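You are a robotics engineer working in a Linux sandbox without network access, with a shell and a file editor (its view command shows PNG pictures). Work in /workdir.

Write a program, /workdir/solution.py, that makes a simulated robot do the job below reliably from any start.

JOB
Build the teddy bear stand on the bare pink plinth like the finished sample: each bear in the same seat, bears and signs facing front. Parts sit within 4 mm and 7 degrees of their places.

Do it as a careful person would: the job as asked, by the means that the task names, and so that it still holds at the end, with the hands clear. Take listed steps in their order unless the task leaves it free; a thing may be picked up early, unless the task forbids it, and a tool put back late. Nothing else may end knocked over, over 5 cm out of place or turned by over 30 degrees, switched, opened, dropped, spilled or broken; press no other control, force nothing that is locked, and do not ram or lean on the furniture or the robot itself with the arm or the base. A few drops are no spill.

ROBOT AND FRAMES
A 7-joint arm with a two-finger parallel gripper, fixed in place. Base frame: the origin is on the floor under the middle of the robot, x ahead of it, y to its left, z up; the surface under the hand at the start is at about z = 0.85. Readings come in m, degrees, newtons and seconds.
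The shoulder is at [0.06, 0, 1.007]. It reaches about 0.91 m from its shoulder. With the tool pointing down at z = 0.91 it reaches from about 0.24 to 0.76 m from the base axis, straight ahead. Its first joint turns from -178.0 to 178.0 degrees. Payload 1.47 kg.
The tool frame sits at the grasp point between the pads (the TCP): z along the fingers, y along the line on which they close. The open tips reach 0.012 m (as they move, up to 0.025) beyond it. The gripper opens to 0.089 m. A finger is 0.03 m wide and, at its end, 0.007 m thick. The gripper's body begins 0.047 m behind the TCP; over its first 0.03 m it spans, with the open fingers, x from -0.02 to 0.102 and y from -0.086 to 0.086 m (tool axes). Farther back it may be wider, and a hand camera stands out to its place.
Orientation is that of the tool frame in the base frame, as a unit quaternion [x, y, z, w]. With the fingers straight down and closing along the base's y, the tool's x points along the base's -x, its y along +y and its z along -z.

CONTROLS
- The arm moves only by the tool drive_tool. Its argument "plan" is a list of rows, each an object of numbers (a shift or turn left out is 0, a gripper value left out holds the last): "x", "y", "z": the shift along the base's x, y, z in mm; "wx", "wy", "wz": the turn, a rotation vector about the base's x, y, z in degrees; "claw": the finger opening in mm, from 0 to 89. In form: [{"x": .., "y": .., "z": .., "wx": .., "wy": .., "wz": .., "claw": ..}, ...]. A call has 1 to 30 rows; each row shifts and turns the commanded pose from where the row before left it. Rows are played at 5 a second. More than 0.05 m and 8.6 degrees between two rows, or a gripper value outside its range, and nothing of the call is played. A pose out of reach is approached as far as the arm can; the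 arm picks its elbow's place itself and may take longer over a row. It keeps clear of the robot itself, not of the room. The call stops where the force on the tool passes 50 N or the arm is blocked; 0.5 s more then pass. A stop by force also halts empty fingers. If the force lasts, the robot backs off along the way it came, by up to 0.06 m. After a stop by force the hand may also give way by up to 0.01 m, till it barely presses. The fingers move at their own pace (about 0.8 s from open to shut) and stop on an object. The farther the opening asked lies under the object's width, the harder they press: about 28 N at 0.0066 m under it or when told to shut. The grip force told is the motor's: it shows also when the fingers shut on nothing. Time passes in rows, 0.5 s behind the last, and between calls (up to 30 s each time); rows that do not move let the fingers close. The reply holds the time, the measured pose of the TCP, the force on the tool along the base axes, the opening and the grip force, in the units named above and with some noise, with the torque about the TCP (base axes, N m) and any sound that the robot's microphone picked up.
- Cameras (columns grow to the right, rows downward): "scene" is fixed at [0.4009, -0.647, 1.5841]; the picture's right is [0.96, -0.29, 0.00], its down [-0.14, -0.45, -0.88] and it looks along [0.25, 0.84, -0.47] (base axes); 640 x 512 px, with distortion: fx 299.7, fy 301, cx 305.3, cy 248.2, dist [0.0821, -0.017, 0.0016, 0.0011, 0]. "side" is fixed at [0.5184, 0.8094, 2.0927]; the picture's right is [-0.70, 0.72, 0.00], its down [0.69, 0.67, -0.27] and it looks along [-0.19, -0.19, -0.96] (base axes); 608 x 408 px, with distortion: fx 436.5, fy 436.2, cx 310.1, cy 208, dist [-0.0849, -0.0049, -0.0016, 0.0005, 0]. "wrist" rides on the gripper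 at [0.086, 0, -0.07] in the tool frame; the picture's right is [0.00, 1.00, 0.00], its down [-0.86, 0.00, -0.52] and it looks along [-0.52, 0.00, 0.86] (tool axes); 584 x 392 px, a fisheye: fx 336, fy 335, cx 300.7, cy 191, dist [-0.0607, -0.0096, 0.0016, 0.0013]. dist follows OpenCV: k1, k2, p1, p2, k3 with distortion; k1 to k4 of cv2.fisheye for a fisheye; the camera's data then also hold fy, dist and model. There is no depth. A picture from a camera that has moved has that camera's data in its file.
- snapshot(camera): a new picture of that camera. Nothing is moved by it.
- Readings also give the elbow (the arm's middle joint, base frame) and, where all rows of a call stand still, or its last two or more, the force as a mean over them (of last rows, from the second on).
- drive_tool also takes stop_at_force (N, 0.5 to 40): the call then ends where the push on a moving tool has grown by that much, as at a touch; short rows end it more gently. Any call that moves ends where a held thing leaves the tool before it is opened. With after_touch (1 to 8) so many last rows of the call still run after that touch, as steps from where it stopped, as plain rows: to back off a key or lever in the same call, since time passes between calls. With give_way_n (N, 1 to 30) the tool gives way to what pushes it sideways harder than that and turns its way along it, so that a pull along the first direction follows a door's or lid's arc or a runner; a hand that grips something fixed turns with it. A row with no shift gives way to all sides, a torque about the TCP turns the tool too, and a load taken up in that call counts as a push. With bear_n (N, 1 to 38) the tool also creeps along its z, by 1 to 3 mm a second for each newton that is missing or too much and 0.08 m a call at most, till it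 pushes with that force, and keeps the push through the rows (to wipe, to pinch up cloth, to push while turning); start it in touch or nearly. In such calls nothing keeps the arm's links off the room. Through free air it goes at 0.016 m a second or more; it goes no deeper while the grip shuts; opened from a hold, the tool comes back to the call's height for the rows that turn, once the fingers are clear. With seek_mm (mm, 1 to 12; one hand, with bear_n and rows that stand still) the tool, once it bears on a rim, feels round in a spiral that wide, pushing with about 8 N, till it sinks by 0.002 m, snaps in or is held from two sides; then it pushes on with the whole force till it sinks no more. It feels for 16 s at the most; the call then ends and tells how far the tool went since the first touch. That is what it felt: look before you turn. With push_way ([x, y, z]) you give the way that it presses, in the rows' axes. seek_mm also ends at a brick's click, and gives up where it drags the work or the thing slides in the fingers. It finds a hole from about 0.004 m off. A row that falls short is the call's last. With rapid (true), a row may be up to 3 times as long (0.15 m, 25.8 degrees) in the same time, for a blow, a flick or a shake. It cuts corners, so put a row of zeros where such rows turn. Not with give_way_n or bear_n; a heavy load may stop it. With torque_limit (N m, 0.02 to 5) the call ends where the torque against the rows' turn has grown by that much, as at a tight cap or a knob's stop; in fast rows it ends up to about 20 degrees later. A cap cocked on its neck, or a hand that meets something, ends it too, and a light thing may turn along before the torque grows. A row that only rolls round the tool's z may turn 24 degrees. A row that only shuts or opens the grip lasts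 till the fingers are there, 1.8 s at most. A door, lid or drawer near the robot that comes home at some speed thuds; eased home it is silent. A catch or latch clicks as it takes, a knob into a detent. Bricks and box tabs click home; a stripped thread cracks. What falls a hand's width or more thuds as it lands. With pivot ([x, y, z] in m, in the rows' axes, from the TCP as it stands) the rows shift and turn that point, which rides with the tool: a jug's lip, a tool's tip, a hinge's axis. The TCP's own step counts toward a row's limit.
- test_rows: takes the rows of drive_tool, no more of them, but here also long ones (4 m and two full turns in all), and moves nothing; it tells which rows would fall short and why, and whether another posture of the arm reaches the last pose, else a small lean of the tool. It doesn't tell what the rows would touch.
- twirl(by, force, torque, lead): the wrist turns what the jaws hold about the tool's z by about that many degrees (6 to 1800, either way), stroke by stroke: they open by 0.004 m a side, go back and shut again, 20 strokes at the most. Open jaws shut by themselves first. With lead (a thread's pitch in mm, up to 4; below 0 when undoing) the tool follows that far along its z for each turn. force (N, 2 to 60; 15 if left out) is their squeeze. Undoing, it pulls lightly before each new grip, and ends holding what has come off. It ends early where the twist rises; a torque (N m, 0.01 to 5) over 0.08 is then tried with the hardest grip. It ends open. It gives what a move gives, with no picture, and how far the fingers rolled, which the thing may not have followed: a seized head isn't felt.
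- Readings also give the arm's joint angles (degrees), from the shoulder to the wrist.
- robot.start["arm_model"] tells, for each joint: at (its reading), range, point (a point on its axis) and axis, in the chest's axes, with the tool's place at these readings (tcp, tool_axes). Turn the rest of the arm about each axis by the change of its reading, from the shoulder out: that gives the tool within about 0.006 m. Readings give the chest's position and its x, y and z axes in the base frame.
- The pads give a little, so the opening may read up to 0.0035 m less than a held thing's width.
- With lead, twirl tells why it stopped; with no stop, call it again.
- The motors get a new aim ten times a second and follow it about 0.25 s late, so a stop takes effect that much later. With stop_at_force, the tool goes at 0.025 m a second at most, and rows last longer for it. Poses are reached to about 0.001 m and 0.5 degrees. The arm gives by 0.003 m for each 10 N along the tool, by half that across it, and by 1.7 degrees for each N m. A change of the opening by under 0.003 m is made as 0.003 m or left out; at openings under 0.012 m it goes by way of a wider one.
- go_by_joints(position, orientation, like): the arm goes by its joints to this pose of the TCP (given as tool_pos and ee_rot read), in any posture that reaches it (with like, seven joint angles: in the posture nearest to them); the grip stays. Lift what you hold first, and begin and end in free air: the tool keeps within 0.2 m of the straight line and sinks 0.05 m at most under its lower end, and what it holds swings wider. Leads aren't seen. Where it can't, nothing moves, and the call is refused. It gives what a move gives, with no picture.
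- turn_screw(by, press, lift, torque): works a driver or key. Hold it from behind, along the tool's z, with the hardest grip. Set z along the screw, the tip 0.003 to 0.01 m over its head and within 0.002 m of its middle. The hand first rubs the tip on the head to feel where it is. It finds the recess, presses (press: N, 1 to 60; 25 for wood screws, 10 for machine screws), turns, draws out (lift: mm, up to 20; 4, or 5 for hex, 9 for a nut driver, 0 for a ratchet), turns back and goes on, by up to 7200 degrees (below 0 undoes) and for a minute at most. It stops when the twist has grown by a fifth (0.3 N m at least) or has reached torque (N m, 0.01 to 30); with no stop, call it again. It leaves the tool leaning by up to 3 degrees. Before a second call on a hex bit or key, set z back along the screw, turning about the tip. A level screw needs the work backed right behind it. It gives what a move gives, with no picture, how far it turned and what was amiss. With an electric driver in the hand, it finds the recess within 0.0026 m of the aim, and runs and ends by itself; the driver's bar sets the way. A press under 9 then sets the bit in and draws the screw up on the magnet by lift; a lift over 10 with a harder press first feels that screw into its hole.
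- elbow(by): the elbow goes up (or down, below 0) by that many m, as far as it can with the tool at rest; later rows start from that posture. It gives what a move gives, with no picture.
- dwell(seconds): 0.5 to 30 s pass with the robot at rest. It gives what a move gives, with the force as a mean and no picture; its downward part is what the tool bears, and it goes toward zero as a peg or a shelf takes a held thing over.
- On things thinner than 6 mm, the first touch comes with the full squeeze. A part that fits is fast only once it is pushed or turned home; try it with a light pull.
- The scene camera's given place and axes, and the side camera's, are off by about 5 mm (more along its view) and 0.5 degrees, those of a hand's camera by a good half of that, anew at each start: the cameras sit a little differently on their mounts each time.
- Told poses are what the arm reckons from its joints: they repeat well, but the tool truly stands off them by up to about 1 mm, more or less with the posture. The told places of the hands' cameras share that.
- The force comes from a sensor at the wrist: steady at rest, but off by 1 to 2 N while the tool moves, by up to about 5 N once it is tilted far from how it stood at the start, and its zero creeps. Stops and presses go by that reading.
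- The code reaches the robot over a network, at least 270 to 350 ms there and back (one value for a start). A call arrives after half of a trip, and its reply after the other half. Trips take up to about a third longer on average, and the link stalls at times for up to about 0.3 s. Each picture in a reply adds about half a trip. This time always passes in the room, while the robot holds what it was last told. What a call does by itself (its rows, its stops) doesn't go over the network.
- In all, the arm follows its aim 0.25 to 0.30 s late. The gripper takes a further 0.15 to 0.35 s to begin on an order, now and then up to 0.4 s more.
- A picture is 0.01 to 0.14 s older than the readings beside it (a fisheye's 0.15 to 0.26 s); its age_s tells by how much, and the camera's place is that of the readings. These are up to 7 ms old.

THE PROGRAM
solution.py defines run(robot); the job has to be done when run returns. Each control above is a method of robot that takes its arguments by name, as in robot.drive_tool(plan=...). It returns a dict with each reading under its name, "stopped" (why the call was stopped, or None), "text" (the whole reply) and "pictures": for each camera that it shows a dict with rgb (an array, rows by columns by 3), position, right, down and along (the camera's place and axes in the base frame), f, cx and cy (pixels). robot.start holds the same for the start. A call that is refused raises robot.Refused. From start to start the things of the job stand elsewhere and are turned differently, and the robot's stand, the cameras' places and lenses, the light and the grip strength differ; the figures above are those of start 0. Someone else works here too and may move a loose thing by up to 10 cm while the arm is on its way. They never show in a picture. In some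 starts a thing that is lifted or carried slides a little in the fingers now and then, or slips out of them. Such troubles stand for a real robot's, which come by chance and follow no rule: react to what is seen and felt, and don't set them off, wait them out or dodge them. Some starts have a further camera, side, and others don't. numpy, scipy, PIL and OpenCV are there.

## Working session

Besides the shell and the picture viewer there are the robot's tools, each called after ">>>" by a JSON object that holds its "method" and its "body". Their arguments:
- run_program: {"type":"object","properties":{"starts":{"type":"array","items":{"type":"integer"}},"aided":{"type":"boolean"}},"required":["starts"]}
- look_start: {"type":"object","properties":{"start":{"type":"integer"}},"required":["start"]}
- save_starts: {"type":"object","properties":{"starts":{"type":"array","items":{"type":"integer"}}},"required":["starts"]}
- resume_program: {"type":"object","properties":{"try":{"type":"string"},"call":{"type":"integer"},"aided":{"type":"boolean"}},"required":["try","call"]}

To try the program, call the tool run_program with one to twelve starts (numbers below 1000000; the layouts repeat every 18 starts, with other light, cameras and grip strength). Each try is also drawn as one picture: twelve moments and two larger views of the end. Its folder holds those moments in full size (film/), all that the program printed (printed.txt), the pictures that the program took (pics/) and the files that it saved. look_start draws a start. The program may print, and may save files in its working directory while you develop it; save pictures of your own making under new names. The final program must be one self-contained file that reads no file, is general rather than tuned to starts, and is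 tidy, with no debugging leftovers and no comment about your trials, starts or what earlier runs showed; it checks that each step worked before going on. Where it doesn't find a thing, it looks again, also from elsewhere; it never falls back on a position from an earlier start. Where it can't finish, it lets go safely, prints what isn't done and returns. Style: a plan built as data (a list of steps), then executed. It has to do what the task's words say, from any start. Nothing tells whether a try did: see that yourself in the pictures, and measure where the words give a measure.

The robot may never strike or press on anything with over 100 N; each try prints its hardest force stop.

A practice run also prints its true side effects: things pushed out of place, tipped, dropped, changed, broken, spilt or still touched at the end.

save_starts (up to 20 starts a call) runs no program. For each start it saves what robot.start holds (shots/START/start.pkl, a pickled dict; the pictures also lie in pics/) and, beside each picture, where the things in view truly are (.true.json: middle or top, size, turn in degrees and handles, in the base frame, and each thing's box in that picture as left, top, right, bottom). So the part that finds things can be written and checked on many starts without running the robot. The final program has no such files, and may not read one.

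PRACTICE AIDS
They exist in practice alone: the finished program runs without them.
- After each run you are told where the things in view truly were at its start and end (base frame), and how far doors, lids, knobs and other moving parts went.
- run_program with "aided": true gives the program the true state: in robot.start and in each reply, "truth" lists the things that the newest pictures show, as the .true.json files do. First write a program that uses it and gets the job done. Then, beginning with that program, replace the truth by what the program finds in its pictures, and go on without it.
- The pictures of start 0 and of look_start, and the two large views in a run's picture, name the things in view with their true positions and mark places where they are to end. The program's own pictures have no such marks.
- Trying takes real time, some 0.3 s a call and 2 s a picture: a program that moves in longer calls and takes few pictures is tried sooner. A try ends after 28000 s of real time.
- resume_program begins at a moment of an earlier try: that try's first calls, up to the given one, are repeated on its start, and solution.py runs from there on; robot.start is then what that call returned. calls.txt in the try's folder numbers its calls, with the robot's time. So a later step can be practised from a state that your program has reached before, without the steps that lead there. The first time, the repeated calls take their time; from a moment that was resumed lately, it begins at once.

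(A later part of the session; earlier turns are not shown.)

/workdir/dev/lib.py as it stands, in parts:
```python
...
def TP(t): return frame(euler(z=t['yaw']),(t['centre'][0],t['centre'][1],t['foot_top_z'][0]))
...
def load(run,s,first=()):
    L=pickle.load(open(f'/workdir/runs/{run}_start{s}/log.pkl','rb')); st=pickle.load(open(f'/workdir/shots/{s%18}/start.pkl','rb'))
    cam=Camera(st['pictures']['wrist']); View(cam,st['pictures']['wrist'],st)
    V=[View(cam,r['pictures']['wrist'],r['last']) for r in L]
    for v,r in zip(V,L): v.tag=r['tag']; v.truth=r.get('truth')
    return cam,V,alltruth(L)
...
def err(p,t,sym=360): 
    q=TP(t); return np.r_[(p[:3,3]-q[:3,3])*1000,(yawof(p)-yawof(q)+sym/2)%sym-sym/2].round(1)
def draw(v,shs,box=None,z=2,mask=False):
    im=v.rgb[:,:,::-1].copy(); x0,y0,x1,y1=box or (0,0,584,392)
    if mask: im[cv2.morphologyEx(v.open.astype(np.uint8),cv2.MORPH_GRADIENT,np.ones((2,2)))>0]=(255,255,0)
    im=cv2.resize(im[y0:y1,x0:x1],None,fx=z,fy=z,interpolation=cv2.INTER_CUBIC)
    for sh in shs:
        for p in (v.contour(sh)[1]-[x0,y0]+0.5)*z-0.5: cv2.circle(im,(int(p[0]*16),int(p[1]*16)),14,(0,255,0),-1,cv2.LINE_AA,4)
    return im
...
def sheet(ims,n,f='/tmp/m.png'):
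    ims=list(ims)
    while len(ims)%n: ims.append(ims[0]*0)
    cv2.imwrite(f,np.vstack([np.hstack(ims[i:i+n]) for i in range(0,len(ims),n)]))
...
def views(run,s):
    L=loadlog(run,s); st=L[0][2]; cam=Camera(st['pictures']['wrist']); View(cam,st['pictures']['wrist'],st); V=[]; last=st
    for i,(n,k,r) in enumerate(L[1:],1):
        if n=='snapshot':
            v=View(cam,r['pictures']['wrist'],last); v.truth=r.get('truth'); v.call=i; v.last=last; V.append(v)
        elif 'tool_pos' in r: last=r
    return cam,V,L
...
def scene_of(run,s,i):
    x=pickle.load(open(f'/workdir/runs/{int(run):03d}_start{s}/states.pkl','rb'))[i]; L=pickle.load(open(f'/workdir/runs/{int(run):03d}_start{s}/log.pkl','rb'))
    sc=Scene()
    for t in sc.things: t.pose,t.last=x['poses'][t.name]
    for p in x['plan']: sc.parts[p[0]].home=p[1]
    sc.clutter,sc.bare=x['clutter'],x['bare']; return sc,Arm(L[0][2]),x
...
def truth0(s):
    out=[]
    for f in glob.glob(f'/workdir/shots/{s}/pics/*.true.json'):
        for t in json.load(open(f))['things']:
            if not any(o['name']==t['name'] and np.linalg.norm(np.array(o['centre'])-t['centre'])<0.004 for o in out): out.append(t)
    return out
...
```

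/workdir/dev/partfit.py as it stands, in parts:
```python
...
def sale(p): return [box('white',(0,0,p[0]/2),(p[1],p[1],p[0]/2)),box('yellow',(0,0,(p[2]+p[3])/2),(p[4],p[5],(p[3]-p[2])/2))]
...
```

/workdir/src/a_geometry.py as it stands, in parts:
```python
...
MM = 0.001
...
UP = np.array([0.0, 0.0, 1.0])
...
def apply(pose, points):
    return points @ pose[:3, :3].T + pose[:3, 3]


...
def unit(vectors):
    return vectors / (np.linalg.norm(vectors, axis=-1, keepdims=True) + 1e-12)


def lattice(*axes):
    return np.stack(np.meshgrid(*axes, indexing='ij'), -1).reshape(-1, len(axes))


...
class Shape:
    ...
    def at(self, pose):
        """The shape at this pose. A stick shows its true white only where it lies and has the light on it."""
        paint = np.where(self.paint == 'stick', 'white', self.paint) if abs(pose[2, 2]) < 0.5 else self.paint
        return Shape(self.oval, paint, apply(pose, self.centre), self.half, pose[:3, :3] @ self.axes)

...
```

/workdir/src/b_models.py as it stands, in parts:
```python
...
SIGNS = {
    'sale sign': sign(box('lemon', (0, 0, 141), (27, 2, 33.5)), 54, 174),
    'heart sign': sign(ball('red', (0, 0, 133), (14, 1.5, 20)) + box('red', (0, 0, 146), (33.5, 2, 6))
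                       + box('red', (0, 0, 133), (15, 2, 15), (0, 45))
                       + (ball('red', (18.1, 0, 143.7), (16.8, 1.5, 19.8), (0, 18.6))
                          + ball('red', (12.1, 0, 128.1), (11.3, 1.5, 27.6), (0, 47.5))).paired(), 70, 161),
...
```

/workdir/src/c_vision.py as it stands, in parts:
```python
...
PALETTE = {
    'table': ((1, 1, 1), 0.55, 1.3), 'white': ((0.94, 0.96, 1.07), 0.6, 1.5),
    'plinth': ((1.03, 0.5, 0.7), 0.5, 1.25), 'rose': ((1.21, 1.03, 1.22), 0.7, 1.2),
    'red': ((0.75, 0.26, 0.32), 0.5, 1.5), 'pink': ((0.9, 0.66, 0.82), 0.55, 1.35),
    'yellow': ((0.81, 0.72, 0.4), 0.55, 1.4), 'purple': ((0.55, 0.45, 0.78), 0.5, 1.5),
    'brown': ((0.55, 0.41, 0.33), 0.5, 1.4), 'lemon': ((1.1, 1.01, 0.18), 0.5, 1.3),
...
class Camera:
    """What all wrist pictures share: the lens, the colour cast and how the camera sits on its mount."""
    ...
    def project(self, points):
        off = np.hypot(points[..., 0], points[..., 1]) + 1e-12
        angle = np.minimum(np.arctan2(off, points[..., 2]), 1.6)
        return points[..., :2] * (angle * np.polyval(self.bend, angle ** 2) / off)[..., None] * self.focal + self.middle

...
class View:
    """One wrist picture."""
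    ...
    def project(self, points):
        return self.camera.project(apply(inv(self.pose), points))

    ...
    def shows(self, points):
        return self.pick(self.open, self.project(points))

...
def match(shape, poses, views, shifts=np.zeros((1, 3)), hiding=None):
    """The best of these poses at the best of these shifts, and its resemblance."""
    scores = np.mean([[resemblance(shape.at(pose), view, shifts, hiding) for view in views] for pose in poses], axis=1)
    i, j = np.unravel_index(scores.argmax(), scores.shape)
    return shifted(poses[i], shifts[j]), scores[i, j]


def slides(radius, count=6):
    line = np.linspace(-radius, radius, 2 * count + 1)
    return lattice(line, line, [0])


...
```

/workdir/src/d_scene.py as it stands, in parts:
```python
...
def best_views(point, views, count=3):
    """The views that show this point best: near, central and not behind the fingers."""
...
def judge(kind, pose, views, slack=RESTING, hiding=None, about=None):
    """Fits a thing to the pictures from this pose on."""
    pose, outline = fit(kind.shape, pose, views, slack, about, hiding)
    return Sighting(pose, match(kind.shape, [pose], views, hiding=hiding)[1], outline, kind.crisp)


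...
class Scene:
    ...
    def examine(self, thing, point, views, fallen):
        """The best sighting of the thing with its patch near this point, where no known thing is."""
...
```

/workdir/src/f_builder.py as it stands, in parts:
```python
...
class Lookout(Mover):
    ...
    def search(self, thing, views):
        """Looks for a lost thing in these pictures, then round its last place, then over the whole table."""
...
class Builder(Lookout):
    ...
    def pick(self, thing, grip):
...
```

```bash
cd /workdir && grep -n "sale sign" runs/042_start115/debug.txt | cut -c1-140 | head -5; grep -n -B4 "sale sign \[0.217 0.662" runs/042_start115/debug.txt | head; awk '/^sale sign 1291/,/^heart sign 1505/' runs/042_start115/debug.txt | cut -c1-150 | head -30; grep -n -B12 "found sale" runs/042_start115/debug.txt | cut -c1-120; cat src/c_vision.py
```

```text
24:    sale sign [0.218 0.666 0.996] 0.52 0.49 0
101:    sale sign [0.218 0.666 0.996] 0.52 0.49 0
105:    sale sign [0.217 0.662 0.996] 0 0 0
283:    sale sign [0.384 0.335 0.99 ] 0 0 0
284:    sale sign [0.384 0.335 0.884] 0.13 0.25 89
101-    sale sign [0.218 0.666 0.996] 0.52 0.49 0
102-  [pic 15 call 49]
103-  [pic 16 call 52]
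104-  [pic 17 call 55]
105:    sale sign [0.217 0.662 0.996] 0 0 0
--
818-    sale sign [0.326 0.446 0.99 ] 0 0 0
819-  [pic 253 call 756]
820-  [pic 254 call 759]
821-  [pic 255 call 762]
sale sign 1291.4
    route 0.0 1.13 0.01 True True
  [pic 231 call 688]
    check sale sign -0.07 0.17 moved 1.1 mm 1.7 deg TRUE off [ 2.7  9.  -0.4] yaw 1.2 tilt 0
sale sign: the sale sign is not where it was
  [pic 232 call 693]
  [pic 233 call 696]
  [pic 234 call 699]
    check sale sign 0.02 0.2 moved 2.7 mm 1.0 deg TRUE off [ 1.   5.6 -0.3] yaw -1.6 tilt 0
    check heart sign 0.31 0.64 moved 0.7 mm 0.1 deg TRUE off [-0.3  0.4  0.3] yaw 0.0 tilt 0
    check sale sign 0.02 0.2 moved 2.7 mm 1.0 deg TRUE off [ 1.   5.6 -0.3] yaw -1.6 tilt 0
    sale sign [0.22  0.657 0.994] 0 0 0
    sale sign [0.22  0.664 0.883] 0 0 0
    sale sign [0.22  0.664 1.014] 0 0 0
    sale sign [0.22  0.664 0.996] 0 0 0
    sale sign [0.214 0.666 1.014] 0 0 0
    sale sign [0.214 0.67  0.996] 0 0 0
    sale sign [0.222 0.646 0.883] 0 0 0
    sale sign [0.198 0.67  0.883] 0 0 0
    sale sign [0.23  0.786 0.859] 0 0 0
    sale sign [0.082 0.854 0.859] 0.1 0.15 0
    sale sign [0.322 0.438 0.99 ] 0 0 0
    sale sign [0.354 0.35  0.885] 0.16 0.33 73
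  [pic 235 call 702]
  [pic 236 call 705]
  [pic 237 call 708]
    perched 0.39 0.2 False
    sale sign [0.371 0.336 0.898] 0.02 0.1 0
  [pic 238 call 711]
  [pic 239 call 714]
534-    perched 0.33 0.1 False
535-    sale sign [0.384 0.335 0.99 ] 0 0 0
536-    perched 0.36 0.1 False
537-    sale sign [0.384 0.335 0.941] 0.25 0.14 94
538-    sale sign [0.384 0.335 1.073] 0 0 0
539-    sale sign [0.384 0.335 1.055] 0 0 0
540-    perched 0.36 0.1 False
541-    sale sign [0.384 0.335 0.941] 0.25 0.14 94
542-    sale sign [0.384 0.335 1.073] 0 0 0
543-    sale sign [0.384 0.335 1.055] 0 0 0
544-    perched 0.45 0.61 True
545-    sale sign [0.218 0.646 1.014] 0.45 0.61 13
546:    found sale sign 0.45 0.61 TRUE off [ 2.5  8.  -0.4] yaw -0.5 tilt 0
# ---------------------------------------------------------------- seeing

# Colour relative to the table's, and the least and most of it that light and shade leave.
PALETTE = {
    'table': ((1, 1, 1), 0.55, 1.3), 'white': ((0.94, 0.96, 1.07), 0.6, 1.5),
    'plinth': ((1.03, 0.5, 0.7), 0.5, 1.25), 'rose': ((1.21, 1.03, 1.22), 0.7, 1.2),
    'red': ((0.75, 0.26, 0.32), 0.5, 1.5), 'pink': ((0.9, 0.66, 0.82), 0.55, 1.35),
    'yellow': ((0.81, 0.72, 0.4), 0.55, 1.4), 'purple': ((0.55, 0.45, 0.78), 0.5, 1.5),
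    'brown': ((0.55, 0.41, 0.33), 0.5, 1.4), 'lemon': ((1.1, 1.01, 0.18), 0.5, 1.3),
    'stick': ((0.95, 0.92, 0.98), 0.5, 1.4), 'berry': ((0.78, 0.39, 0.52), 0.5, 1.4),
    'wood': ((0.81, 0.69, 0.53), 0.65, 1.3), 'hole': ((0.42, 0.41, 0.41), 0.4, 1.6),
    'socket': ((0.36, 0.17, 0.23), 0.3, 1.6), 'dark': ((0.3, 0.26, 0.22), 0, 1.3),
    'floor': ((0.29, 0.31, 0.36), 0.2, 1.9),
}
EVEN = 0.3  # a fit to a paint that speaks neither for nor against it
RESTING = np.array([10 * MM, 10 * MM, 0.3 * MM, 0.1 * DEG, 0.1 * DEG, 20 * DEG])  # how far a pose may be off
LYING = np.array([10 * MM, 10 * MM, 1 * MM, 3 * DEG, 3 * DEG, 20 * DEG])
FREE = np.array([10 * MM] * 3 + [10 * DEG] * 3)


def tool_pose(reading):
    return frame(Rotation.from_quat(reading['ee_rot']).as_matrix(), reading['tool_pos'])


class Camera:
    """What all wrist pictures share: the lens, the colour cast and how the camera sits on its mount."""

    def __init__(self, picture):
        self.focal = np.array([picture['f'], picture['fy']])
        self.middle = np.array([picture['cx'], picture['cy']])
        self.bend = np.r_[picture['dist'][3::-1], 1]
        self.mount = np.eye(4)
        self.seats, self.tints = [], []
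        self.level = 170.0

    @staticmethod
    def told(picture):
        axes = np.array([picture['right'], picture['down'], picture['along']]).T
        return frame(Rotation.from_matrix(axes).as_matrix(), picture['position'])

    @property
    def seat(self):
        """The camera's told pose in the tool frame."""
        return twist(np.median(self.seats, axis=0))

    def project(self, points):
        off = np.hypot(points[..., 0], points[..., 1]) + 1e-12
        angle = np.minimum(np.arctan2(off, points[..., 2]), 1.6)
        return points[..., :2] * (angle * np.polyval(self.bend, angle ** 2) / off)[..., None] * self.focal + self.middle

    def white(self, rgb):
        """The table's colour in this picture. The first pictures that show much of it settle its tint."""
        pixels = rgb[::3, ::3].reshape(-1, 3) + 1.0
        light = pixels.mean(1)
        tint = pixels / light[:, None]
        pale = (tint.min(1) > 0.55 * tint.max(1)) & (light > max(60, np.median(light))) & (pixels.max(1) < 252)
        if not self.tints or (len(self.tints) < 9 and pale.mean() > 0.25):
            self.tints.append(np.median(tint[pale] if pale.any() else tint, axis=0))
        cast = np.median(self.tints, axis=0)
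        table = (np.abs(tint - cast).max(1) < 0.03) & (light > 60)
        if table.mean() > 0.03:
            self.level = np.percentile(light[table], 60)
        return (cast * self.level).astype(np.float32)


class View:
    """One wrist picture."""

    def __init__(self, camera, picture, reading):
        self.camera, self.rgb, self.told = camera, picture['rgb'], camera.told(picture)
        seat = inv(tool_pose(reading)) @ self.told
        camera.seats.append(np.r_[seat[:3, 3], rotvec(seat[:3, :3])])
        self.tool = self.told @ inv(camera.seat)
        self.white = camera.white(self.rgb)
        self.shade = 0.45 if self.tool[2, 3] < TABLE + 0.25 else 1  # what a hand this low leaves of the light
        self.maps = {}
        hidden = np.zeros(self.rgb.shape[:2], np.uint8)
        for corners in fingers(reading['opening']).at(self.tool).corners():
            cv2.fillConvexPoly(hidden, cv2.convexHull(self.project(corners).astype(np.int32)), 1)
        hidden[[0, -12]], hidden[-12:], hidden[:, [0, -1]] = 1, 1, 1
        self.open = cv2.dilate(hidden, np.ones((11, 11), np.uint8)) == 0

    @property
    def pose(self):
        return self.told @ self.camera.mount

    @property
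    def eye(self):
        return self.pose[:3, 3]

    def beside(self, other):
        """This picture as if it had been taken where the other was, which is true of what the hand holds."""
        view = copy.copy(self)
        view.told, view.tool = other.told, other.tool
        return view

    def project(self, points):
        return self.camera.project(apply(inv(self.pose), points))

    def pick(self, image, pixels):
        """The image's values at these pixels; its border stands for what lies outside."""
        rows, columns = image.shape[:2]
        return image[np.clip(pixels[..., 1] + 0.5, 0, rows - 1).astype(int),
                     np.clip(pixels[..., 0] + 0.5, 0, columns - 1).astype(int)]

    def shows(self, points):
        return self.pick(self.open, self.project(points))

    def silhouette(self, shape, step):
        mask = np.zeros(self.open.shape, np.uint8)
        for i in range(len(shape.paint)):
            cv2.fillConvexPoly(mask, cv2.convexHull(self.project(shape.part(i).skin(step)).astype(np.int32)), 1)
        return mask > 0

    def grain(self):
        """For each pixel a vector for the way its edge runs, which hardly depends on the light."""
        tones = np.log(cv2.GaussianBlur(self.rgb.astype(np.float32), (0, 0), 0.9) + 25)
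        x, y = cv2.Sobel(tones, -1, 1, 0), cv2.Sobel(tones, -1, 0, 1)
        way = np.dstack([(x * x - y * y).sum(2), (2 * x * y).sum(2)])
        return way / (np.linalg.norm(way, axis=2, keepdims=True) + 0.05)

    def like(self, paint):
        """For each pixel, from 0 to 1, how well it fits the paint."""
        if paint not in self.maps:
            colour, least, most = PALETTE[paint]
            colour = np.float32(colour)
            seen = cv2.GaussianBlur(self.rgb.astype(np.float32), (0, 0), 0.7)
            sound = (seen < 250).astype(np.float32)
            seen /= self.white
            burnt = cv2.split((1 - sound) * seen / colour)
            amount = (sound * seen) @ colour / (sound @ colour ** 2 + 1e-6)
            amount = np.clip(np.max([amount, *burnt], axis=0), least * self.shade, most)
            miss = seen - np.minimum(amount[..., None] * colour, 255 / self.white)
            paler = np.float32(unit(1 - colour * colour.sum() / (colour @ colour)))
            gloss = (miss @ paler) ** 2
            hue = (miss * miss) @ np.ones(3, np.float32) - gloss
            far = hue / 0.03 ** 2 + gloss / (0.025 + 0.22 * colour.std()) ** 2
            fit = 1 / (1 + (far / 2) ** 2)
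            if paint == 'white':
                fit *= fit / (fit + self.like('table') / 2 + 1e-3)
            self.maps[paint] = np.where(self.open, fit, EVEN).astype(np.float16)
        return self.maps[paint]

    def contour(self, shape):
        """Visible outline points, their pixels and outward normals, pixels a metre outwards, and paints."""
        eye = self.eye
        pixel = np.linalg.norm(shape.centre[0] - eye) / self.camera.focal[0]
        points, tangents, pieces = shape.outline(eye, 2.2 * pixel)
        out = np.cross(unit(tangents), unit(points - eye))
        spaced = np.diff(np.cumsum(np.linalg.norm(out, axis=1)).astype(int), prepend=0) > 0
        points, tangents, pieces, out = points[spaced], tangents[spaced], pieces[spaced], unit(out[spaced])
        out *= np.sign(((points - shape.centre[pieces]) * out).sum(1))[:, None]
        inner, _ = shape.cast(eye, points - 0.6 * pixel * out - eye)
        outer, depth = shape.cast(eye, points + 0.9 * pixel * out - eye)
        paints = np.r_[shape.paint, ['air']]
        pixels = self.project(points)
        keep = (inner == pieces) & (paints[outer] != paints[pieces]) & (depth > 0.98) & self.pick(self.open, pixels)
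        points, pixels, out = points[keep], pixels[keep], out[keep]
        normals = unit(self.project(points + 1e-4 * unit(tangents[keep])) - pixels)[:, ::-1] * [1, -1]
        gain = ((self.project(points + 1e-4 * out) - pixels) * normals).sum(1) / 1e-4
        return points, pixels, normals * np.sign(gain)[:, None], out * np.abs(gain)[:, None], paints[pieces[keep]]

    def edges(self, pixels, normals, paints, reach):
        """How far along each normal the paint's edge lies, and how clear that edge is (0 to 1)."""
        steps = np.arange(-reach - 2, reach + 2.1, 0.5)
        lines = (pixels[:, None] + steps[:, None] * normals[:, None]).astype(np.float32)
        side = np.float32(normals[:, None, ::-1] * [1, -1])
        image = self.rgb.astype(np.float32)
        tones = sum(cv2.remap(image, lines + k * side, None, cv2.INTER_LINEAR) for k in (-1, 0, 1)) / 3 / self.white
        slope = np.gradient(tones, axis=1) * 2
        sharp = np.linalg.norm(2 * slope - slope.mean(2, keepdims=True), axis=2)
        inside = np.zeros_like(sharp)
        for paint in set(paints):
            k = paints == paint
            inside[k] = self.pick(self.like(paint), lines[k] - 2 * normals[k, None])
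        merit = np.sqrt(sharp) * (0.35 + inside) * np.exp(-0.5 * (steps / reach) ** 2) * self.pick(self.open, lines)
        merit[:, 1:-1] *= (sharp[:, 1:-1] >= sharp[:, :-2]) & (sharp[:, 1:-1] >= sharp[:, 2:])
        best, row = merit[:, 4:-4].argmax(1) + 4, np.arange(len(pixels))
        window = best[:, None] + np.arange(-4, 5)
        rise = np.gradient(tones ** 2.2, axis=1)
        weight = (rise[row[:, None], window] * rise[row, best][:, None]).sum(2)
        weight = np.maximum(weight - 0.25 * weight.max(1, keepdims=True), 0) + 1e-12
        clear = np.clip(sharp[row, best] / 0.03 - 0.5, 0, 1) * (merit[row, best] > 0)
        return (weight * steps[window]).sum(1) / weight.sum(1), clear * np.clip(0.3 + 2 * inside[row, best], 0, 1)


def fit(shape, pose, views, slack=RESTING, about=None, hiding=None, reaches=(5, 4, 3, 2, 2), mount=False):
    """Moves the pose till the shape's outline lies on the pictures' edges, and with mount the camera too.

    slack tells how far the pose may be off, along and round the axes of the frame about (else the base's).
    Gives the pose and the share of the outline that lies on an edge.
    """
    about = frame(origin=pose[:3, 3]) if about is None else about
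    camera, local, share = views[0].camera, inv(about) @ pose, 0
    slack = np.r_[slack, [4 * MM] * 3 + [0.5 * DEG] * 3 if mount else [1e-9] * 6]
    moved = np.zeros(12)
    for reach in reaches:
        placed = shape.at(about @ local)
        rows, misses, clears, weights, bounds = [], [], [], [], []
        for view in views:
            points, pixels, normals, gain, paints = view.contour(placed + hiding if hiding else placed)
            if len(points) < 5:
                continue
            miss, clear = view.edges(pixels, normals, paints, reach)
            rows.append(np.hstack([sign * part @ axes[:3, :3] for sign, axes in ((1, about), (-1, view.pose))
                                   for part in (gain, np.cross(points - axes[:3, 3], gain))]))
            misses.append(miss)
            clears.append(clear)
            weights.append(clear * min(1, 40 / len(miss)))
            bounds.append(np.hypot(0.5, 0.4 * MM * np.linalg.norm(gain, axis=1)))
        if not rows:
            return pose, 0
        rows, misses, clears, weights, bounds = map(np.concatenate, (rows, misses, clears, weights, bounds))
        step = np.zeros(12)
        for _ in range(6):
            weight = weights / bounds ** 2 / (1 + ((misses - rows @ step) / np.maximum(bounds, reach / 2 - 0.5)) ** 2)
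            step = np.linalg.solve(rows.T * weight @ rows + np.diag(slack ** -2),
                                   rows.T * weight @ misses - moved / slack ** 2)
        moved += step
        about = about @ twist(step[:6])
        camera.mount = camera.mount @ twist(step[6:])
        share = np.mean(clears * (np.abs(misses - rows @ step) < 1.3 * bounds))
    return trued(about @ local), share


def resemblance(shape, view, shifts, hiding=None):
    """How well the picture's colours fit the shape, from -1 to 1, at each of these shifts of it."""
    corners = shape.corners().reshape(-1, 3)
    middle, size = (corners.min(0) + corners.max(0)) / 2, np.linalg.norm(np.ptp(corners, axis=0))
    across = np.linalg.svd((middle - view.eye)[None])[2][1:]
    line = np.linspace(-0.55, 0.55, 40) * size
    points = middle + lattice(line, line) @ across
    pieces, depth = shape.cast(view.eye, points - view.eye)
    solid = pieces >= 0
    main = solid & np.isin(shape.paint[pieces], (shape.paint[0], ''))
    ring = ndimage.binary_dilation(main.reshape(40, 40), iterations=2).ravel() & ~solid
    if hiding:
        solid &= depth < hiding.cast(view.eye, points - view.eye)[1] + 1e-3
    paints = np.where(solid, shape.paint[pieces], '')
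    areas = [(paint, paints == paint, np.sqrt((paints == paint).sum())) for paint in set(paints) - {''}]
    total = sum(weight for _, _, weight in areas) + 1e-9
    pixels, moves = view.project(points), view.project(middle + shifts) - view.project(middle)
    score = np.zeros(len(shifts))
    for paint, area, weight in areas + [(shape.paint[0], ring, -0.6 * total)] * bool(ring.any()):
        fits = view.pick(view.like(paint), pixels[area] + moves[:, None])
        score += (fits.mean(1, dtype=np.float32) - EVEN) * weight / total
    return score / 0.88


def match(shape, poses, views, shifts=np.zeros((1, 3)), hiding=None):
    """The best of these poses at the best of these shifts, and its resemblance."""
    scores = np.mean([[resemblance(shape.at(pose), view, shifts, hiding) for view in views] for pose in poses], axis=1)
    i, j = np.unravel_index(scores.argmax(), scores.shape)
    return shifted(poses[i], shifts[j]), scores[i, j]


def slides(radius, count=6):
    line = np.linspace(-radius, radius, 2 * count + 1)
    return lattice(line, line, [0])


def turns(pose, angles):
    return [frame(euler(z=angle) @ pose[:3, :3], pose[:3, 3]) for angle in angles]


def chart(paint, points, views):
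    """For each point, how well the pictures that show it agree on this paint there."""
    votes, voters = np.zeros(len(points)), np.zeros(len(points))
    for view in views:
        near = np.flatnonzero(np.abs(points - view.eye).max(1) < 0.7)
        pixels = view.project(points[near])
        seen = view.pick(view.open, pixels)
        votes[near] += view.pick(view.like(paint), pixels) * seen
        voters[near] += seen
    return votes / (voters + 0.5)


def blobs(paint, height, size, views):
    """Places over the table with a patch of this paint, about this size, at this height; the clearest first."""
    cell = max(4 * MM, size / 4)
    line = (np.arange(4 * int(0.55 / cell)) + 0.5) * cell - 1.1
    ground = lattice(line[1::4], line[1::4], [TABLE])
    coarse = (chart('table', ground, views) + chart('plinth', ground, views) / 2).reshape(len(line) // 4, -1)
    top = np.kron(ndimage.gaussian_filter(coarse, (0.03 + size) / cell / 4), np.ones((4, 4)))
    points, patch = lattice(line, line, [height]), np.zeros_like(top)
    patch[top > 0.02] = chart(paint, points[top.ravel() > 0.02], views)
    score = ndimage.gaussian_filter(patch, size / cell) - ndimage.gaussian_filter(patch, 2.5 * size / cell)
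    highest = ndimage.maximum_filter(score, int(3 * size / cell))
    peaks = np.flatnonzero((score == highest) & (score > 0.02) & (top > 0.1))
    return points[peaks[np.argsort(-score.ravel()[peaks])]]
```

```bash
cd /workdir && export OMP_NUM_THREADS=1 OPENBLAS_NUM_THREADS=1 && cat > /tmp/t20.py <<'E'
exec(open('/workdir/dev/lib.py').read())
run,s=42,115
cam,V,L=views(run,s); sc,arm,x=scene_of(run,s,0); cam.mount=x['mount']
t=[t for t in truth0(7) if t['name']=='sale sign'][0]; P=TP(t); K=SIGNS['sale sign']
ims=[]
for i in [15,16,17,104,105,106,125,126,127,231,232,233,234]:
    v=V[i]; sh=K.shape.at(P); c=v.project(apply(P,0.14*UP)).astype(int); c=np.clip(c,60,[524,332])
    r=match(K.shape,[P],[v])[1]; j=judge(K,P,[v])
    pts=apply(P,lattice(np.linspace(-20,20,5),[0],np.linspace(115,165,5))*MM); col=np.median(v.pick(v.rgb,v.project(pts)),axis=0)
    print(i,round(r,2),round(j.colour,2),round(j.outline,2),col,(col/v.white).round(2),'facing',round(-unit(v.eye-pts.mean(0))@P[:3,1],2))
    ims.append(draw(v,[],(c[0]-60,c[1]-60,c[0]+60,c[1]+60),2.4))
sheet(ims,5)
E
python /tmp/t20.py
```

```text
15 0.13 0.08 0.57 [229. 216.  70.] [1.06 1.09 0.44] facing -0.07
16 0.26 0.23 0.57 [243. 216.  64.] [1.07 1.04 0.38] facing 0.43
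17 -0.13 -0.1 0.3 [255. 253. 113.] [1.17 1.27 0.71] facing -0.03
104 -0.08 0.01 0.36 [255. 244.  73.] [1.06 1.11 0.42] facing -0.02
105 0.35 0.35 0.54 [248. 219.  64.] [1.06 1.02 0.37] facing 0.44
106 0.01 -0.1 0.34 [254. 239. 118.] [1.18 1.21 0.75] facing 0.02
125 0.05 0.02 0.55 [255. 244.  84.] [1.08 1.13 0.48] facing -0.07
126 0.23 0.2 0.57 [224. 201.  61.] [1.05 1.03 0.39] facing 0.43
127 -0.13 -0.13 0.27 [255. 254. 115.] [1.16 1.26 0.71] facing -0.02
231 0.11 0.12 0.53 [246. 221.  94.] [1.17 1.15 0.61] facing 0.09
232 0.04 0.06 0.47 [199. 179.  48.] [0.88 0.87 0.29] facing -0.09
233 0.24 0.22 0.53 [245. 224.  63.] [1.07 1.07 0.38] facing 0.46
234 -0.12 -0.04 0.38 [251. 243. 101.] [1.21 1.27 0.66] facing -0.03
```

View /tmp/m.png

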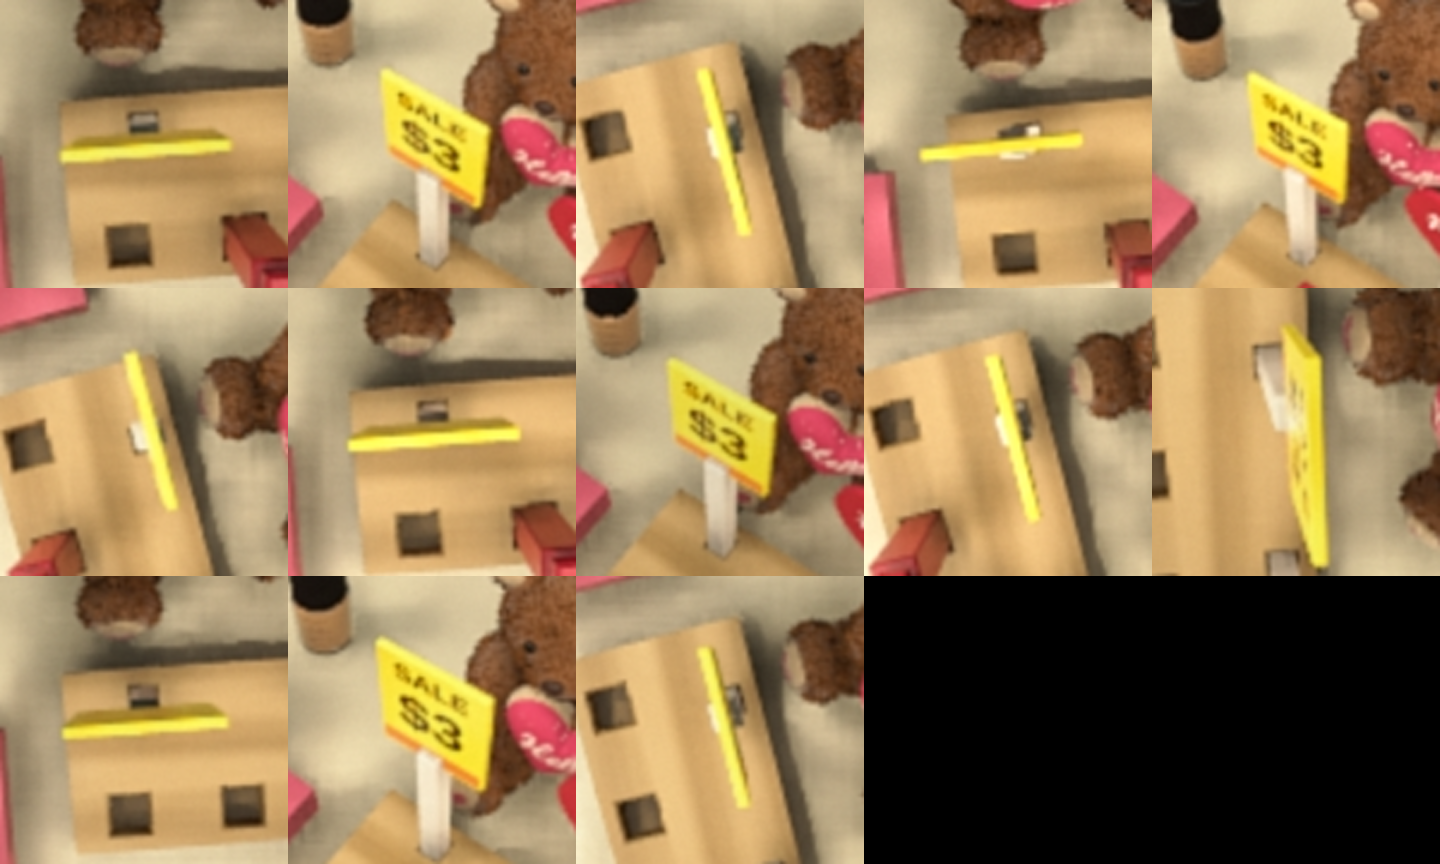

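```bash
cd /workdir && export OMP_NUM_THREADS=1 OPENBLAS_NUM_THREADS=1 && ls -d runs/*/log.pkl | wc -l && cat > /tmp/t21.py <<'E'
exec(open('/workdir/dev/lib.py').read())
import re
K=SIGNS['sale sign']; seen=set(); out=[]
for d in sorted(glob.glob('/workdir/runs/*_start*/states.pkl'),reverse=True):
    m=re.search(r'(\d+)_start(\d+)',d); run,s=int(m[1]),int(m[2])
    if s in seen or run<24 or not glob.glob(d[:-10]+'log.pkl'): continue
    try:
        sc,arm,x=scene_of(run,s,0)
    except Exception as e: continue
    if x['call']<20: continue
    seen.add(s)
    L=pickle.load(open(d[:-10]+'log.pkl','rb')); st=L[0][2]
    dec=lambda p:{**p,'rgb':cv2.imdecode(p['rgb'],1)}
    cam=Camera(st['pictures']['wrist']); View(cam,dec(st['pictures']['wrist']),st); cam.mount=x['mount']; last=st; V=[]
    t=[t for t in truth0(s%18) if t['name']=='sale sign']; 
    if not t: continue
    P=TP(t[0]); pts=apply(P,lattice(np.linspace(-20,20,7),[0],np.linspace(118,168,7))*MM)
    for i,(n,k,r) in enumerate(L[1:x['call']+1],1):
        if n=='snapshot':
            v=View(cam,dec(r['pictures']['wrist']),last)
            if v.shows(pts).all() and np.linalg.norm(v.eye-pts.mean(0))<.6: V.append(v)
        elif 'tool_pos' in r: last=r
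    cols=[np.median(v.pick(v.rgb,v.project(pts)),axis=0)/v.white for v in V if abs(unit(v.eye-pts.mean(0))@P[:3,1])>.3]
    if cols: print(run,s,len(V),np.median(cols,axis=0).round(2),np.array(cols)[:,2].round(2),flush=True)
    for v in V: v.maps={}
    out.append((run,s,P,V[:6]))
pickle.dump(out,open('/tmp/sale.pkl','wb'))
E
python /tmp/t21.py
```

```text
135
42 7 7 [1.13 1.   0.13] [0.14 0.13 0.09 0.16 0.11]
42 2 10 [1.1  0.98 0.23] [0.24 0.12 0.21 0.24]
42 12 4 [1.05 0.93 0.12] [0.25 0.09 0.12]
42 115 10 [1.06 1.04 0.34] [0.16 0.37 0.31 0.44 0.16 0.38]
39 8 5 [1.18 1.07 0.2 ] [0.24 0.17 0.22 0.08]
39 5 4 [1.04 0.99 0.29] [0.28 0.3 ]
39 15 6 [1.1  0.98 0.1 ] [0.13 0.11 0.07 0.09]
39 11 14 [1.07 0.98 0.26] [0.34 0.26 0.09 0.19 0.21 0.41 0.3 ]
39 1 5 [1.11 0.98 0.11] [0.1  0.13 0.08 0.12]Traceback (most recent call last):
  File "/tmp/t21.py", line 14, in <module>
    cam=Camera(st['pictures']['wrist']); View(cam,dec(st['pictures']['wrist']),st); cam.mount=x['mount']; last=st; V=[]
               ~~~~~~~~~~~~~~^^^^^^^^^
KeyError: 'wrist'
```

```bash
cd /workdir && export OMP_NUM_THREADS=1 OPENBLAS_NUM_THREADS=1 && sed -i "s/    dec=lambda p/    if 'wrist' not in st['pictures']: seen.discard(s); continue\n    dec=lambda p/; s/V\[:6\]/V/" /tmp/t21.py && python /tmp/t21.py
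```

```text
42 7 7 [1.13 1.   0.13] [0.14 0.13 0.09 0.16 0.11]
42 2 10 [1.1  0.98 0.23] [0.24 0.12 0.21 0.24]
42 12 4 [1.05 0.93 0.12] [0.25 0.09 0.12]
42 115 10 [1.06 1.04 0.34] [0.16 0.37 0.31 0.44 0.16 0.38]
39 8 5 [1.18 1.07 0.2 ] [0.24 0.17 0.22 0.08]
39 5 4 [1.04 0.99 0.29] [0.28 0.3 ]
39 15 6 [1.1  0.98 0.1 ] [0.13 0.11 0.07 0.09]
39 11 14 [1.07 0.98 0.26] [0.34 0.26 0.09 0.19 0.21 0.41 0.3 ]
39 1 5 [1.11 0.98 0.11] [0.1  0.13 0.08 0.12]
35 87 11 [1.09 0.96 0.18] [0.19 0.18 0.14 0.15 0.11 0.19 0.3 ]
35 86 5 [1.1  0.95 0.16] [0.16 0.15 0.18]
35 77 2 [1.08 0.98 0.21] [0.21]
35 75 8 [1.12 1.04 0.18] [0.18 0.19 0.14 0.19 0.13]
35 74 8 [1.1  0.99 0.21] [0.21 0.16 0.21 0.12 0.21]
35 73 6 [1.11 0.99 0.12] [0.13 0.14 0.08 0.12]
35 72 9 [1.17 1.08 0.14] [0.1  0.14 0.23]
35 51 11 [1.1  1.   0.15] [0.12 0.14 0.18 0.08 0.15 0.3 ]
34 70 12 [1.04 0.97 0.2 ] [0.2  0.17 0.2  0.08 0.16 0.21 0.31]
34 69 8 [1.06 0.96 0.14] [0.13 0.14 0.08 0.2  0.26]
34 68 5 [1.21 1.1  0.16] [0.2  0.16 0.16]
34 61 17 [1.04 0.94 0.16] [0.09 0.17 0.12 0.16 0.16 0.13 0.1  0.21 0.18]
34 60 5 [1.15 1.04 0.2 ] [0.11 0.23 0.2 ]
34 56 8 [1.12 1.01 0.2 ] [0.25 0.25 0.13 0.16]
34 53 11 [1.14 1.02 0.23] [0.24 0.11 0.23 0.18 0.24]
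34 52 8 [1.1  1.04 0.14] [0.24 0.14 0.07 0.11 0.39]
34 50 11 [1.09 0.97 0.17] [0.19 0.16 0.14 0.19 0.26 0.13]
34 49 16 [1.13 1.05 0.23] [0.13 0.13 0.2  0.29 0.35 0.26]
34 48 5 [1.09 0.97 0.18] [0.23 0.24 0.1  0.14]
33 47 6 [1.08 1.05 0.26] [0.28 0.27 0.26 0.12 0.19]
33 46 7 [0.99 0.88 0.12] [0.12 0.27 0.1  0.12]
33 45 11 [1.12 1.04 0.2 ] [0.2  0.26 0.13 0.15 0.19 0.25 0.21 0.11]
33 44 8 [1.08 1.   0.21] [0.24 0.21 0.23 0.11 0.1 ]
33 43 8 [1.1  0.97 0.14] [0.15 0.14 0.13 0.09 0.17 0.11]
33 42 9 [1.12 1.01 0.21] [0.21 0.12 0.25 0.15 0.28]
33 41 7 [1.08 0.98 0.2 ] [0.21 0.19 0.13 0.29]
33 40 6 [1.07 0.96 0.22] [0.38 0.22 0.26 0.08 0.14]
33 39 7 [1.1  0.97 0.11] [0.09 0.12 0.12 0.1 ]
33 38 8 [1.08 1.05 0.19] [0.24 0.16 0.18 0.24 0.15 0.21]
33 37 7 [1.11 1.   0.21] [0.31 0.19 0.1  0.22]
33 36 5 [1.11 1.   0.14] [0.1  0.17]
32 9 7 [1.1  1.03 0.2 ] [0.22 0.22 0.12 0.2  0.2 ]
32 3 14 [1.14 1.03 0.11] [0.11 0.12 0.14 0.11 0.09 0.18]
32 10 7 [1.07 0.96 0.12] [0.11 0.23 0.1  0.13]
31 6 6 [1.12 1.   0.16] [0.14 0.12 0.27 0.17]
31 4 4 [1.12 1.03 0.13] [0.17 0.09 0.13]
31 34 9 [1.07 1.   0.16] [0.16 0.17 0.17 0.09 0.18 0.1 ]
31 33 9 [1.07 0.98 0.15] [0.13 0.15 0.08 0.16 0.3 ]
31 29 6 [1.06 1.01 0.25] [0.27 0.25 0.29 0.1  0.18]
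31 0 6 [1.18 1.08 0.13] [0.14 0.11]
30 35 5 [1.13 1.01 0.21] [0.23 0.12 0.21]
30 20 7 [1.08 0.94 0.18] [0.17 0.23 0.12 0.18]
30 19 5 [1.18 1.05 0.14] [0.14 0.1  0.19]
28 14 5 [1.12 1.   0.15] [0.15 0.15 0.22]
28 13 5 [1.13 1.03 0.16] [0.12 0.21]
26 16 5 [1.11 1.01 0.19] [0.21 0.22 0.08 0.16]
```

```bash
cd /workdir && export OMP_NUM_THREADS=1 OPENBLAS_NUM_THREADS=1 && cat > /tmp/t22.py <<'E'
exec(open('/workdir/dev/lib.py').read())
K=SIGNS['sale sign']; D=pickle.load(open('/tmp/sale.pkl','rb'))
for col in [(1.1,1.01,.18),(1.1,1.01,.24),(1.1,1.02,.28),(1.1,1.03,.32),(1.1,1.03,.38)]:
    PALETTE['lemon']=(col,.5,1.3); face=[];edge=[];tri=[]
    for run,s,P,V in D:
        for v in V:
            v.maps.pop('lemon',None)
            f=abs(unit(v.eye-apply(P,.14*UP))@P[:3,1]); r=match(K.shape,[P],[v],slides(1.5*MM,1))[1]; (face if f>.2 else edge).append(r)
        j=judge(K,P,best_views(apply(P,.14*UP),V)); tri.append((j.colour,j.outline))
    q=[0,2,10,50]; tri=np.array(tri)
    print(col,'face',np.percentile(face,q).round(2),'edge',np.percentile(edge,q).round(2),'tri',np.percentile(tri[:,0],q).round(2),np.percentile(tri[:,1],q).round(2),flush=True)
E
python /tmp/t22.py
```

```text
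(1.1, 1.01, 0.18) face [0.23 0.3  0.41 0.53] edge [-0.09 -0.07  0.07  0.28] tri [0.09 0.09 0.26 0.47] [0.44 0.51 0.54 0.6 ]
(1.1, 1.01, 0.24) face [0.27 0.34 0.43 0.52] edge [-0.08 -0.04  0.11  0.32] tri [0.13 0.14 0.31 0.46] [0.45 0.52 0.57 0.64]
(1.1, 1.02, 0.28) face [0.27 0.33 0.4  0.49] edge [-0.04 -0.    0.14  0.36] tri [0.16 0.19 0.33 0.46] [0.47 0.52 0.59 0.65]
(1.1, 1.03, 0.32) face [0.24 0.3  0.35 0.45] edge [-0.02  0.06  0.2   0.38] tri [0.19 0.22 0.33 0.42] [0.49 0.52 0.59 0.66]
(1.1, 1.03, 0.38) face [0.12 0.21 0.27 0.37] edge [0.07 0.12 0.22 0.38] tri [0.19 0.22 0.28 0.37] [0.45 0.5  0.54 0.64]
```

```bash
cd /workdir && export OMP_NUM_THREADS=1 OPENBLAS_NUM_THREADS=1 && sed -i "s/'lemon': ((1.1, 1.01, 0.18), 0.5, 1.3)/'lemon': ((1.1, 1.02, 0.29), 0.5, 1.3)/" src/c_vision.py && cat > /tmp/t23.py <<'E'
exec(open('/workdir/dev/lib.py').read())
run,s=42,115
cam,V,L=views(run,s); sc,arm,x=scene_of(run,s,0); cam.mount=x['mount']
t=[t for t in truth0(7) if t['name']=='sale sign'][0]; P=TP(t); th=sc.parts['sale sign']; th.met=False; sc.clutter=np.zeros((0,3))
for ix in [(15,16,17),(104,105,106),(125,126,127),(232,233,234)]:
    for fallen in (False,True):
        e=sc.examine(th,np.array([.217,.662,.996]),[V[i] for i in ix],fallen); print(ix,fallen,e.likely,e.outline and err(e.pose,t))
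E
python /tmp/t23.py; echo; awk '/^long step 426/,/^long step 471/' runs/042_start2/debug.txt | cut -c1-150;  awk '/^purple bear 652/,/^purple bear 689/' runs/042_start2/debug.txt | cut -c1-150
```

```text
    sale sign [0.217 0.662 0.996] 0.18 0.51 0
(15, 16, 17) False True [ 0.1  1.4  0.  -0.2]
    perched 0.19 0.19 False
    sale sign [0.217 0.662 0.996] 0.18 0.51 0
(15, 16, 17) True True [ 0.1  1.4  0.  -0.2]
    sale sign [0.217 0.662 0.996] 0.19 0.47 0
(104, 105, 106) False True [ 0.   1.4  0.1 -0.4]
    perched 0.37 0.11 False
    sale sign [0.217 0.662 0.996] 0.19 0.47 0
(104, 105, 106) True True [ 0.   1.4  0.1 -0.4]
    sale sign [0.217 0.662 0.996] 0.13 0.52 0
(125, 126, 127) False False [-0.1  1.6  0.  -0.1]
    sale sign [0.217 0.662 0.996] 0.13 0.52 0
(125, 126, 127) True False [-0.1  1.6  0.  -0.1]
    sale sign [0.217 0.662 0.996] 0.2 0.54 0
(232, 233, 234) False True [ 0.2  1.5 -0.1 -0.3]
    perched 0.22 0.19 False
    sale sign [0.217 0.662 0.996] 0.2 0.54 0
(232, 233, 234) True True [ 0.2  1.5 -0.1 -0.3]

long step 426.6
    route 0.015 1.13 0.01 True True
  [pic 79 call 236]
    check long step 0.9 0.99 moved 0.4 mm 0.0 deg TRUE off [-0.6 -0.5  0.2] yaw 0.6 tilt 0
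    route 0.0 1.13 0.01 True True
  [pic 80 call 238]
    check long step 0.73 1.0 moved 1.0 mm 0.0 deg TRUE off [-0.3 -1.5  0.3] yaw 0.6 tilt 0
  [call 240 stopped: stopped in row 12: the force on the tool chan]
long step: stopped in row 12: the force on the tool changed by as much as was asked; the commanded pose now lies on the row's line, as far along as th
    route 0.0 1.13 0.01 True True
  [pic 81 call 246]
  [pic 82 call 249]
  [pic 83 call 252]
    check long step 0.82 0.99 moved 62.0 mm 5.1 deg TRUE off [-1.5 -0.4  0. ] yaw -0.3 tilt 0
    no grip long step 0.006 False 0
    no grip long step 0.003 False 0
    no grip long step 0.003 False 0
    grip long step 6.59 [0.0013 0.0032] lean [8, 8] w 0.058 roll [-142, -116] [0.486 0.165 0.922] True
long step 471.5
purple bear 652.2
    route 0.0 1.13 0.01 True True
  [pic 117 call 351]
    check purple bear 0.62 0.79 moved 0.3 mm 0.5 deg TRUE off [-1.1  0.6 -0.6] yaw -0.4 tilt 0
    route 0.0 1.13 0.01 True True
  [pic 118 call 353]
    check purple bear 0.63 0.81 moved 0.9 mm 0.4 deg TRUE off [-1.8  0.1 -0.5] yaw 0.1 tilt 0
  [pic 119 call 356]
    check purple bear 0.6 0.8 moved 0.6 mm 0.1 deg TRUE off [-2.3 -0.1 -0.1] yaw 0.0 tilt 0
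    grip 0.0433 0.0423 27.7 [-0.7, -0.3, -0.1]
  [pic 120 call 359]
    route 0.0 1.009 0.01 True True
  [pic 121 call 362]
    same [0 0] 0.63 [-0.1  0.5 -0.2] [-0.1  0.2  0.1] TRUE off [-1.3 -0.4  0.3] yaw -0.1 tilt 0
  [pic 122 call 364]
    same [0 0] 0.65 [-0.   0.5 -0.3] [-0.   0.2  0. ] TRUE off [-0.9 -0.4  0.5] yaw -0.1 tilt 0
  [call 366 stopped: stopped in row 7: the force on the tool chang]
    seated 0.7 [-0.1, -0.5, 0.1]
  [pic 123 call 369]
    check purple bear 0.66 0.83 moved 0.8 mm 0.1 deg TRUE off [-1.3 -0.7 -0.4] yaw -0.1 tilt 0
    grip purple bear 0.92 [0.012  0.0114] lean [0, 0] w 0.0423 roll [-142, -15] [0.42  0.088 0.877] True
purple bear 689.6
```

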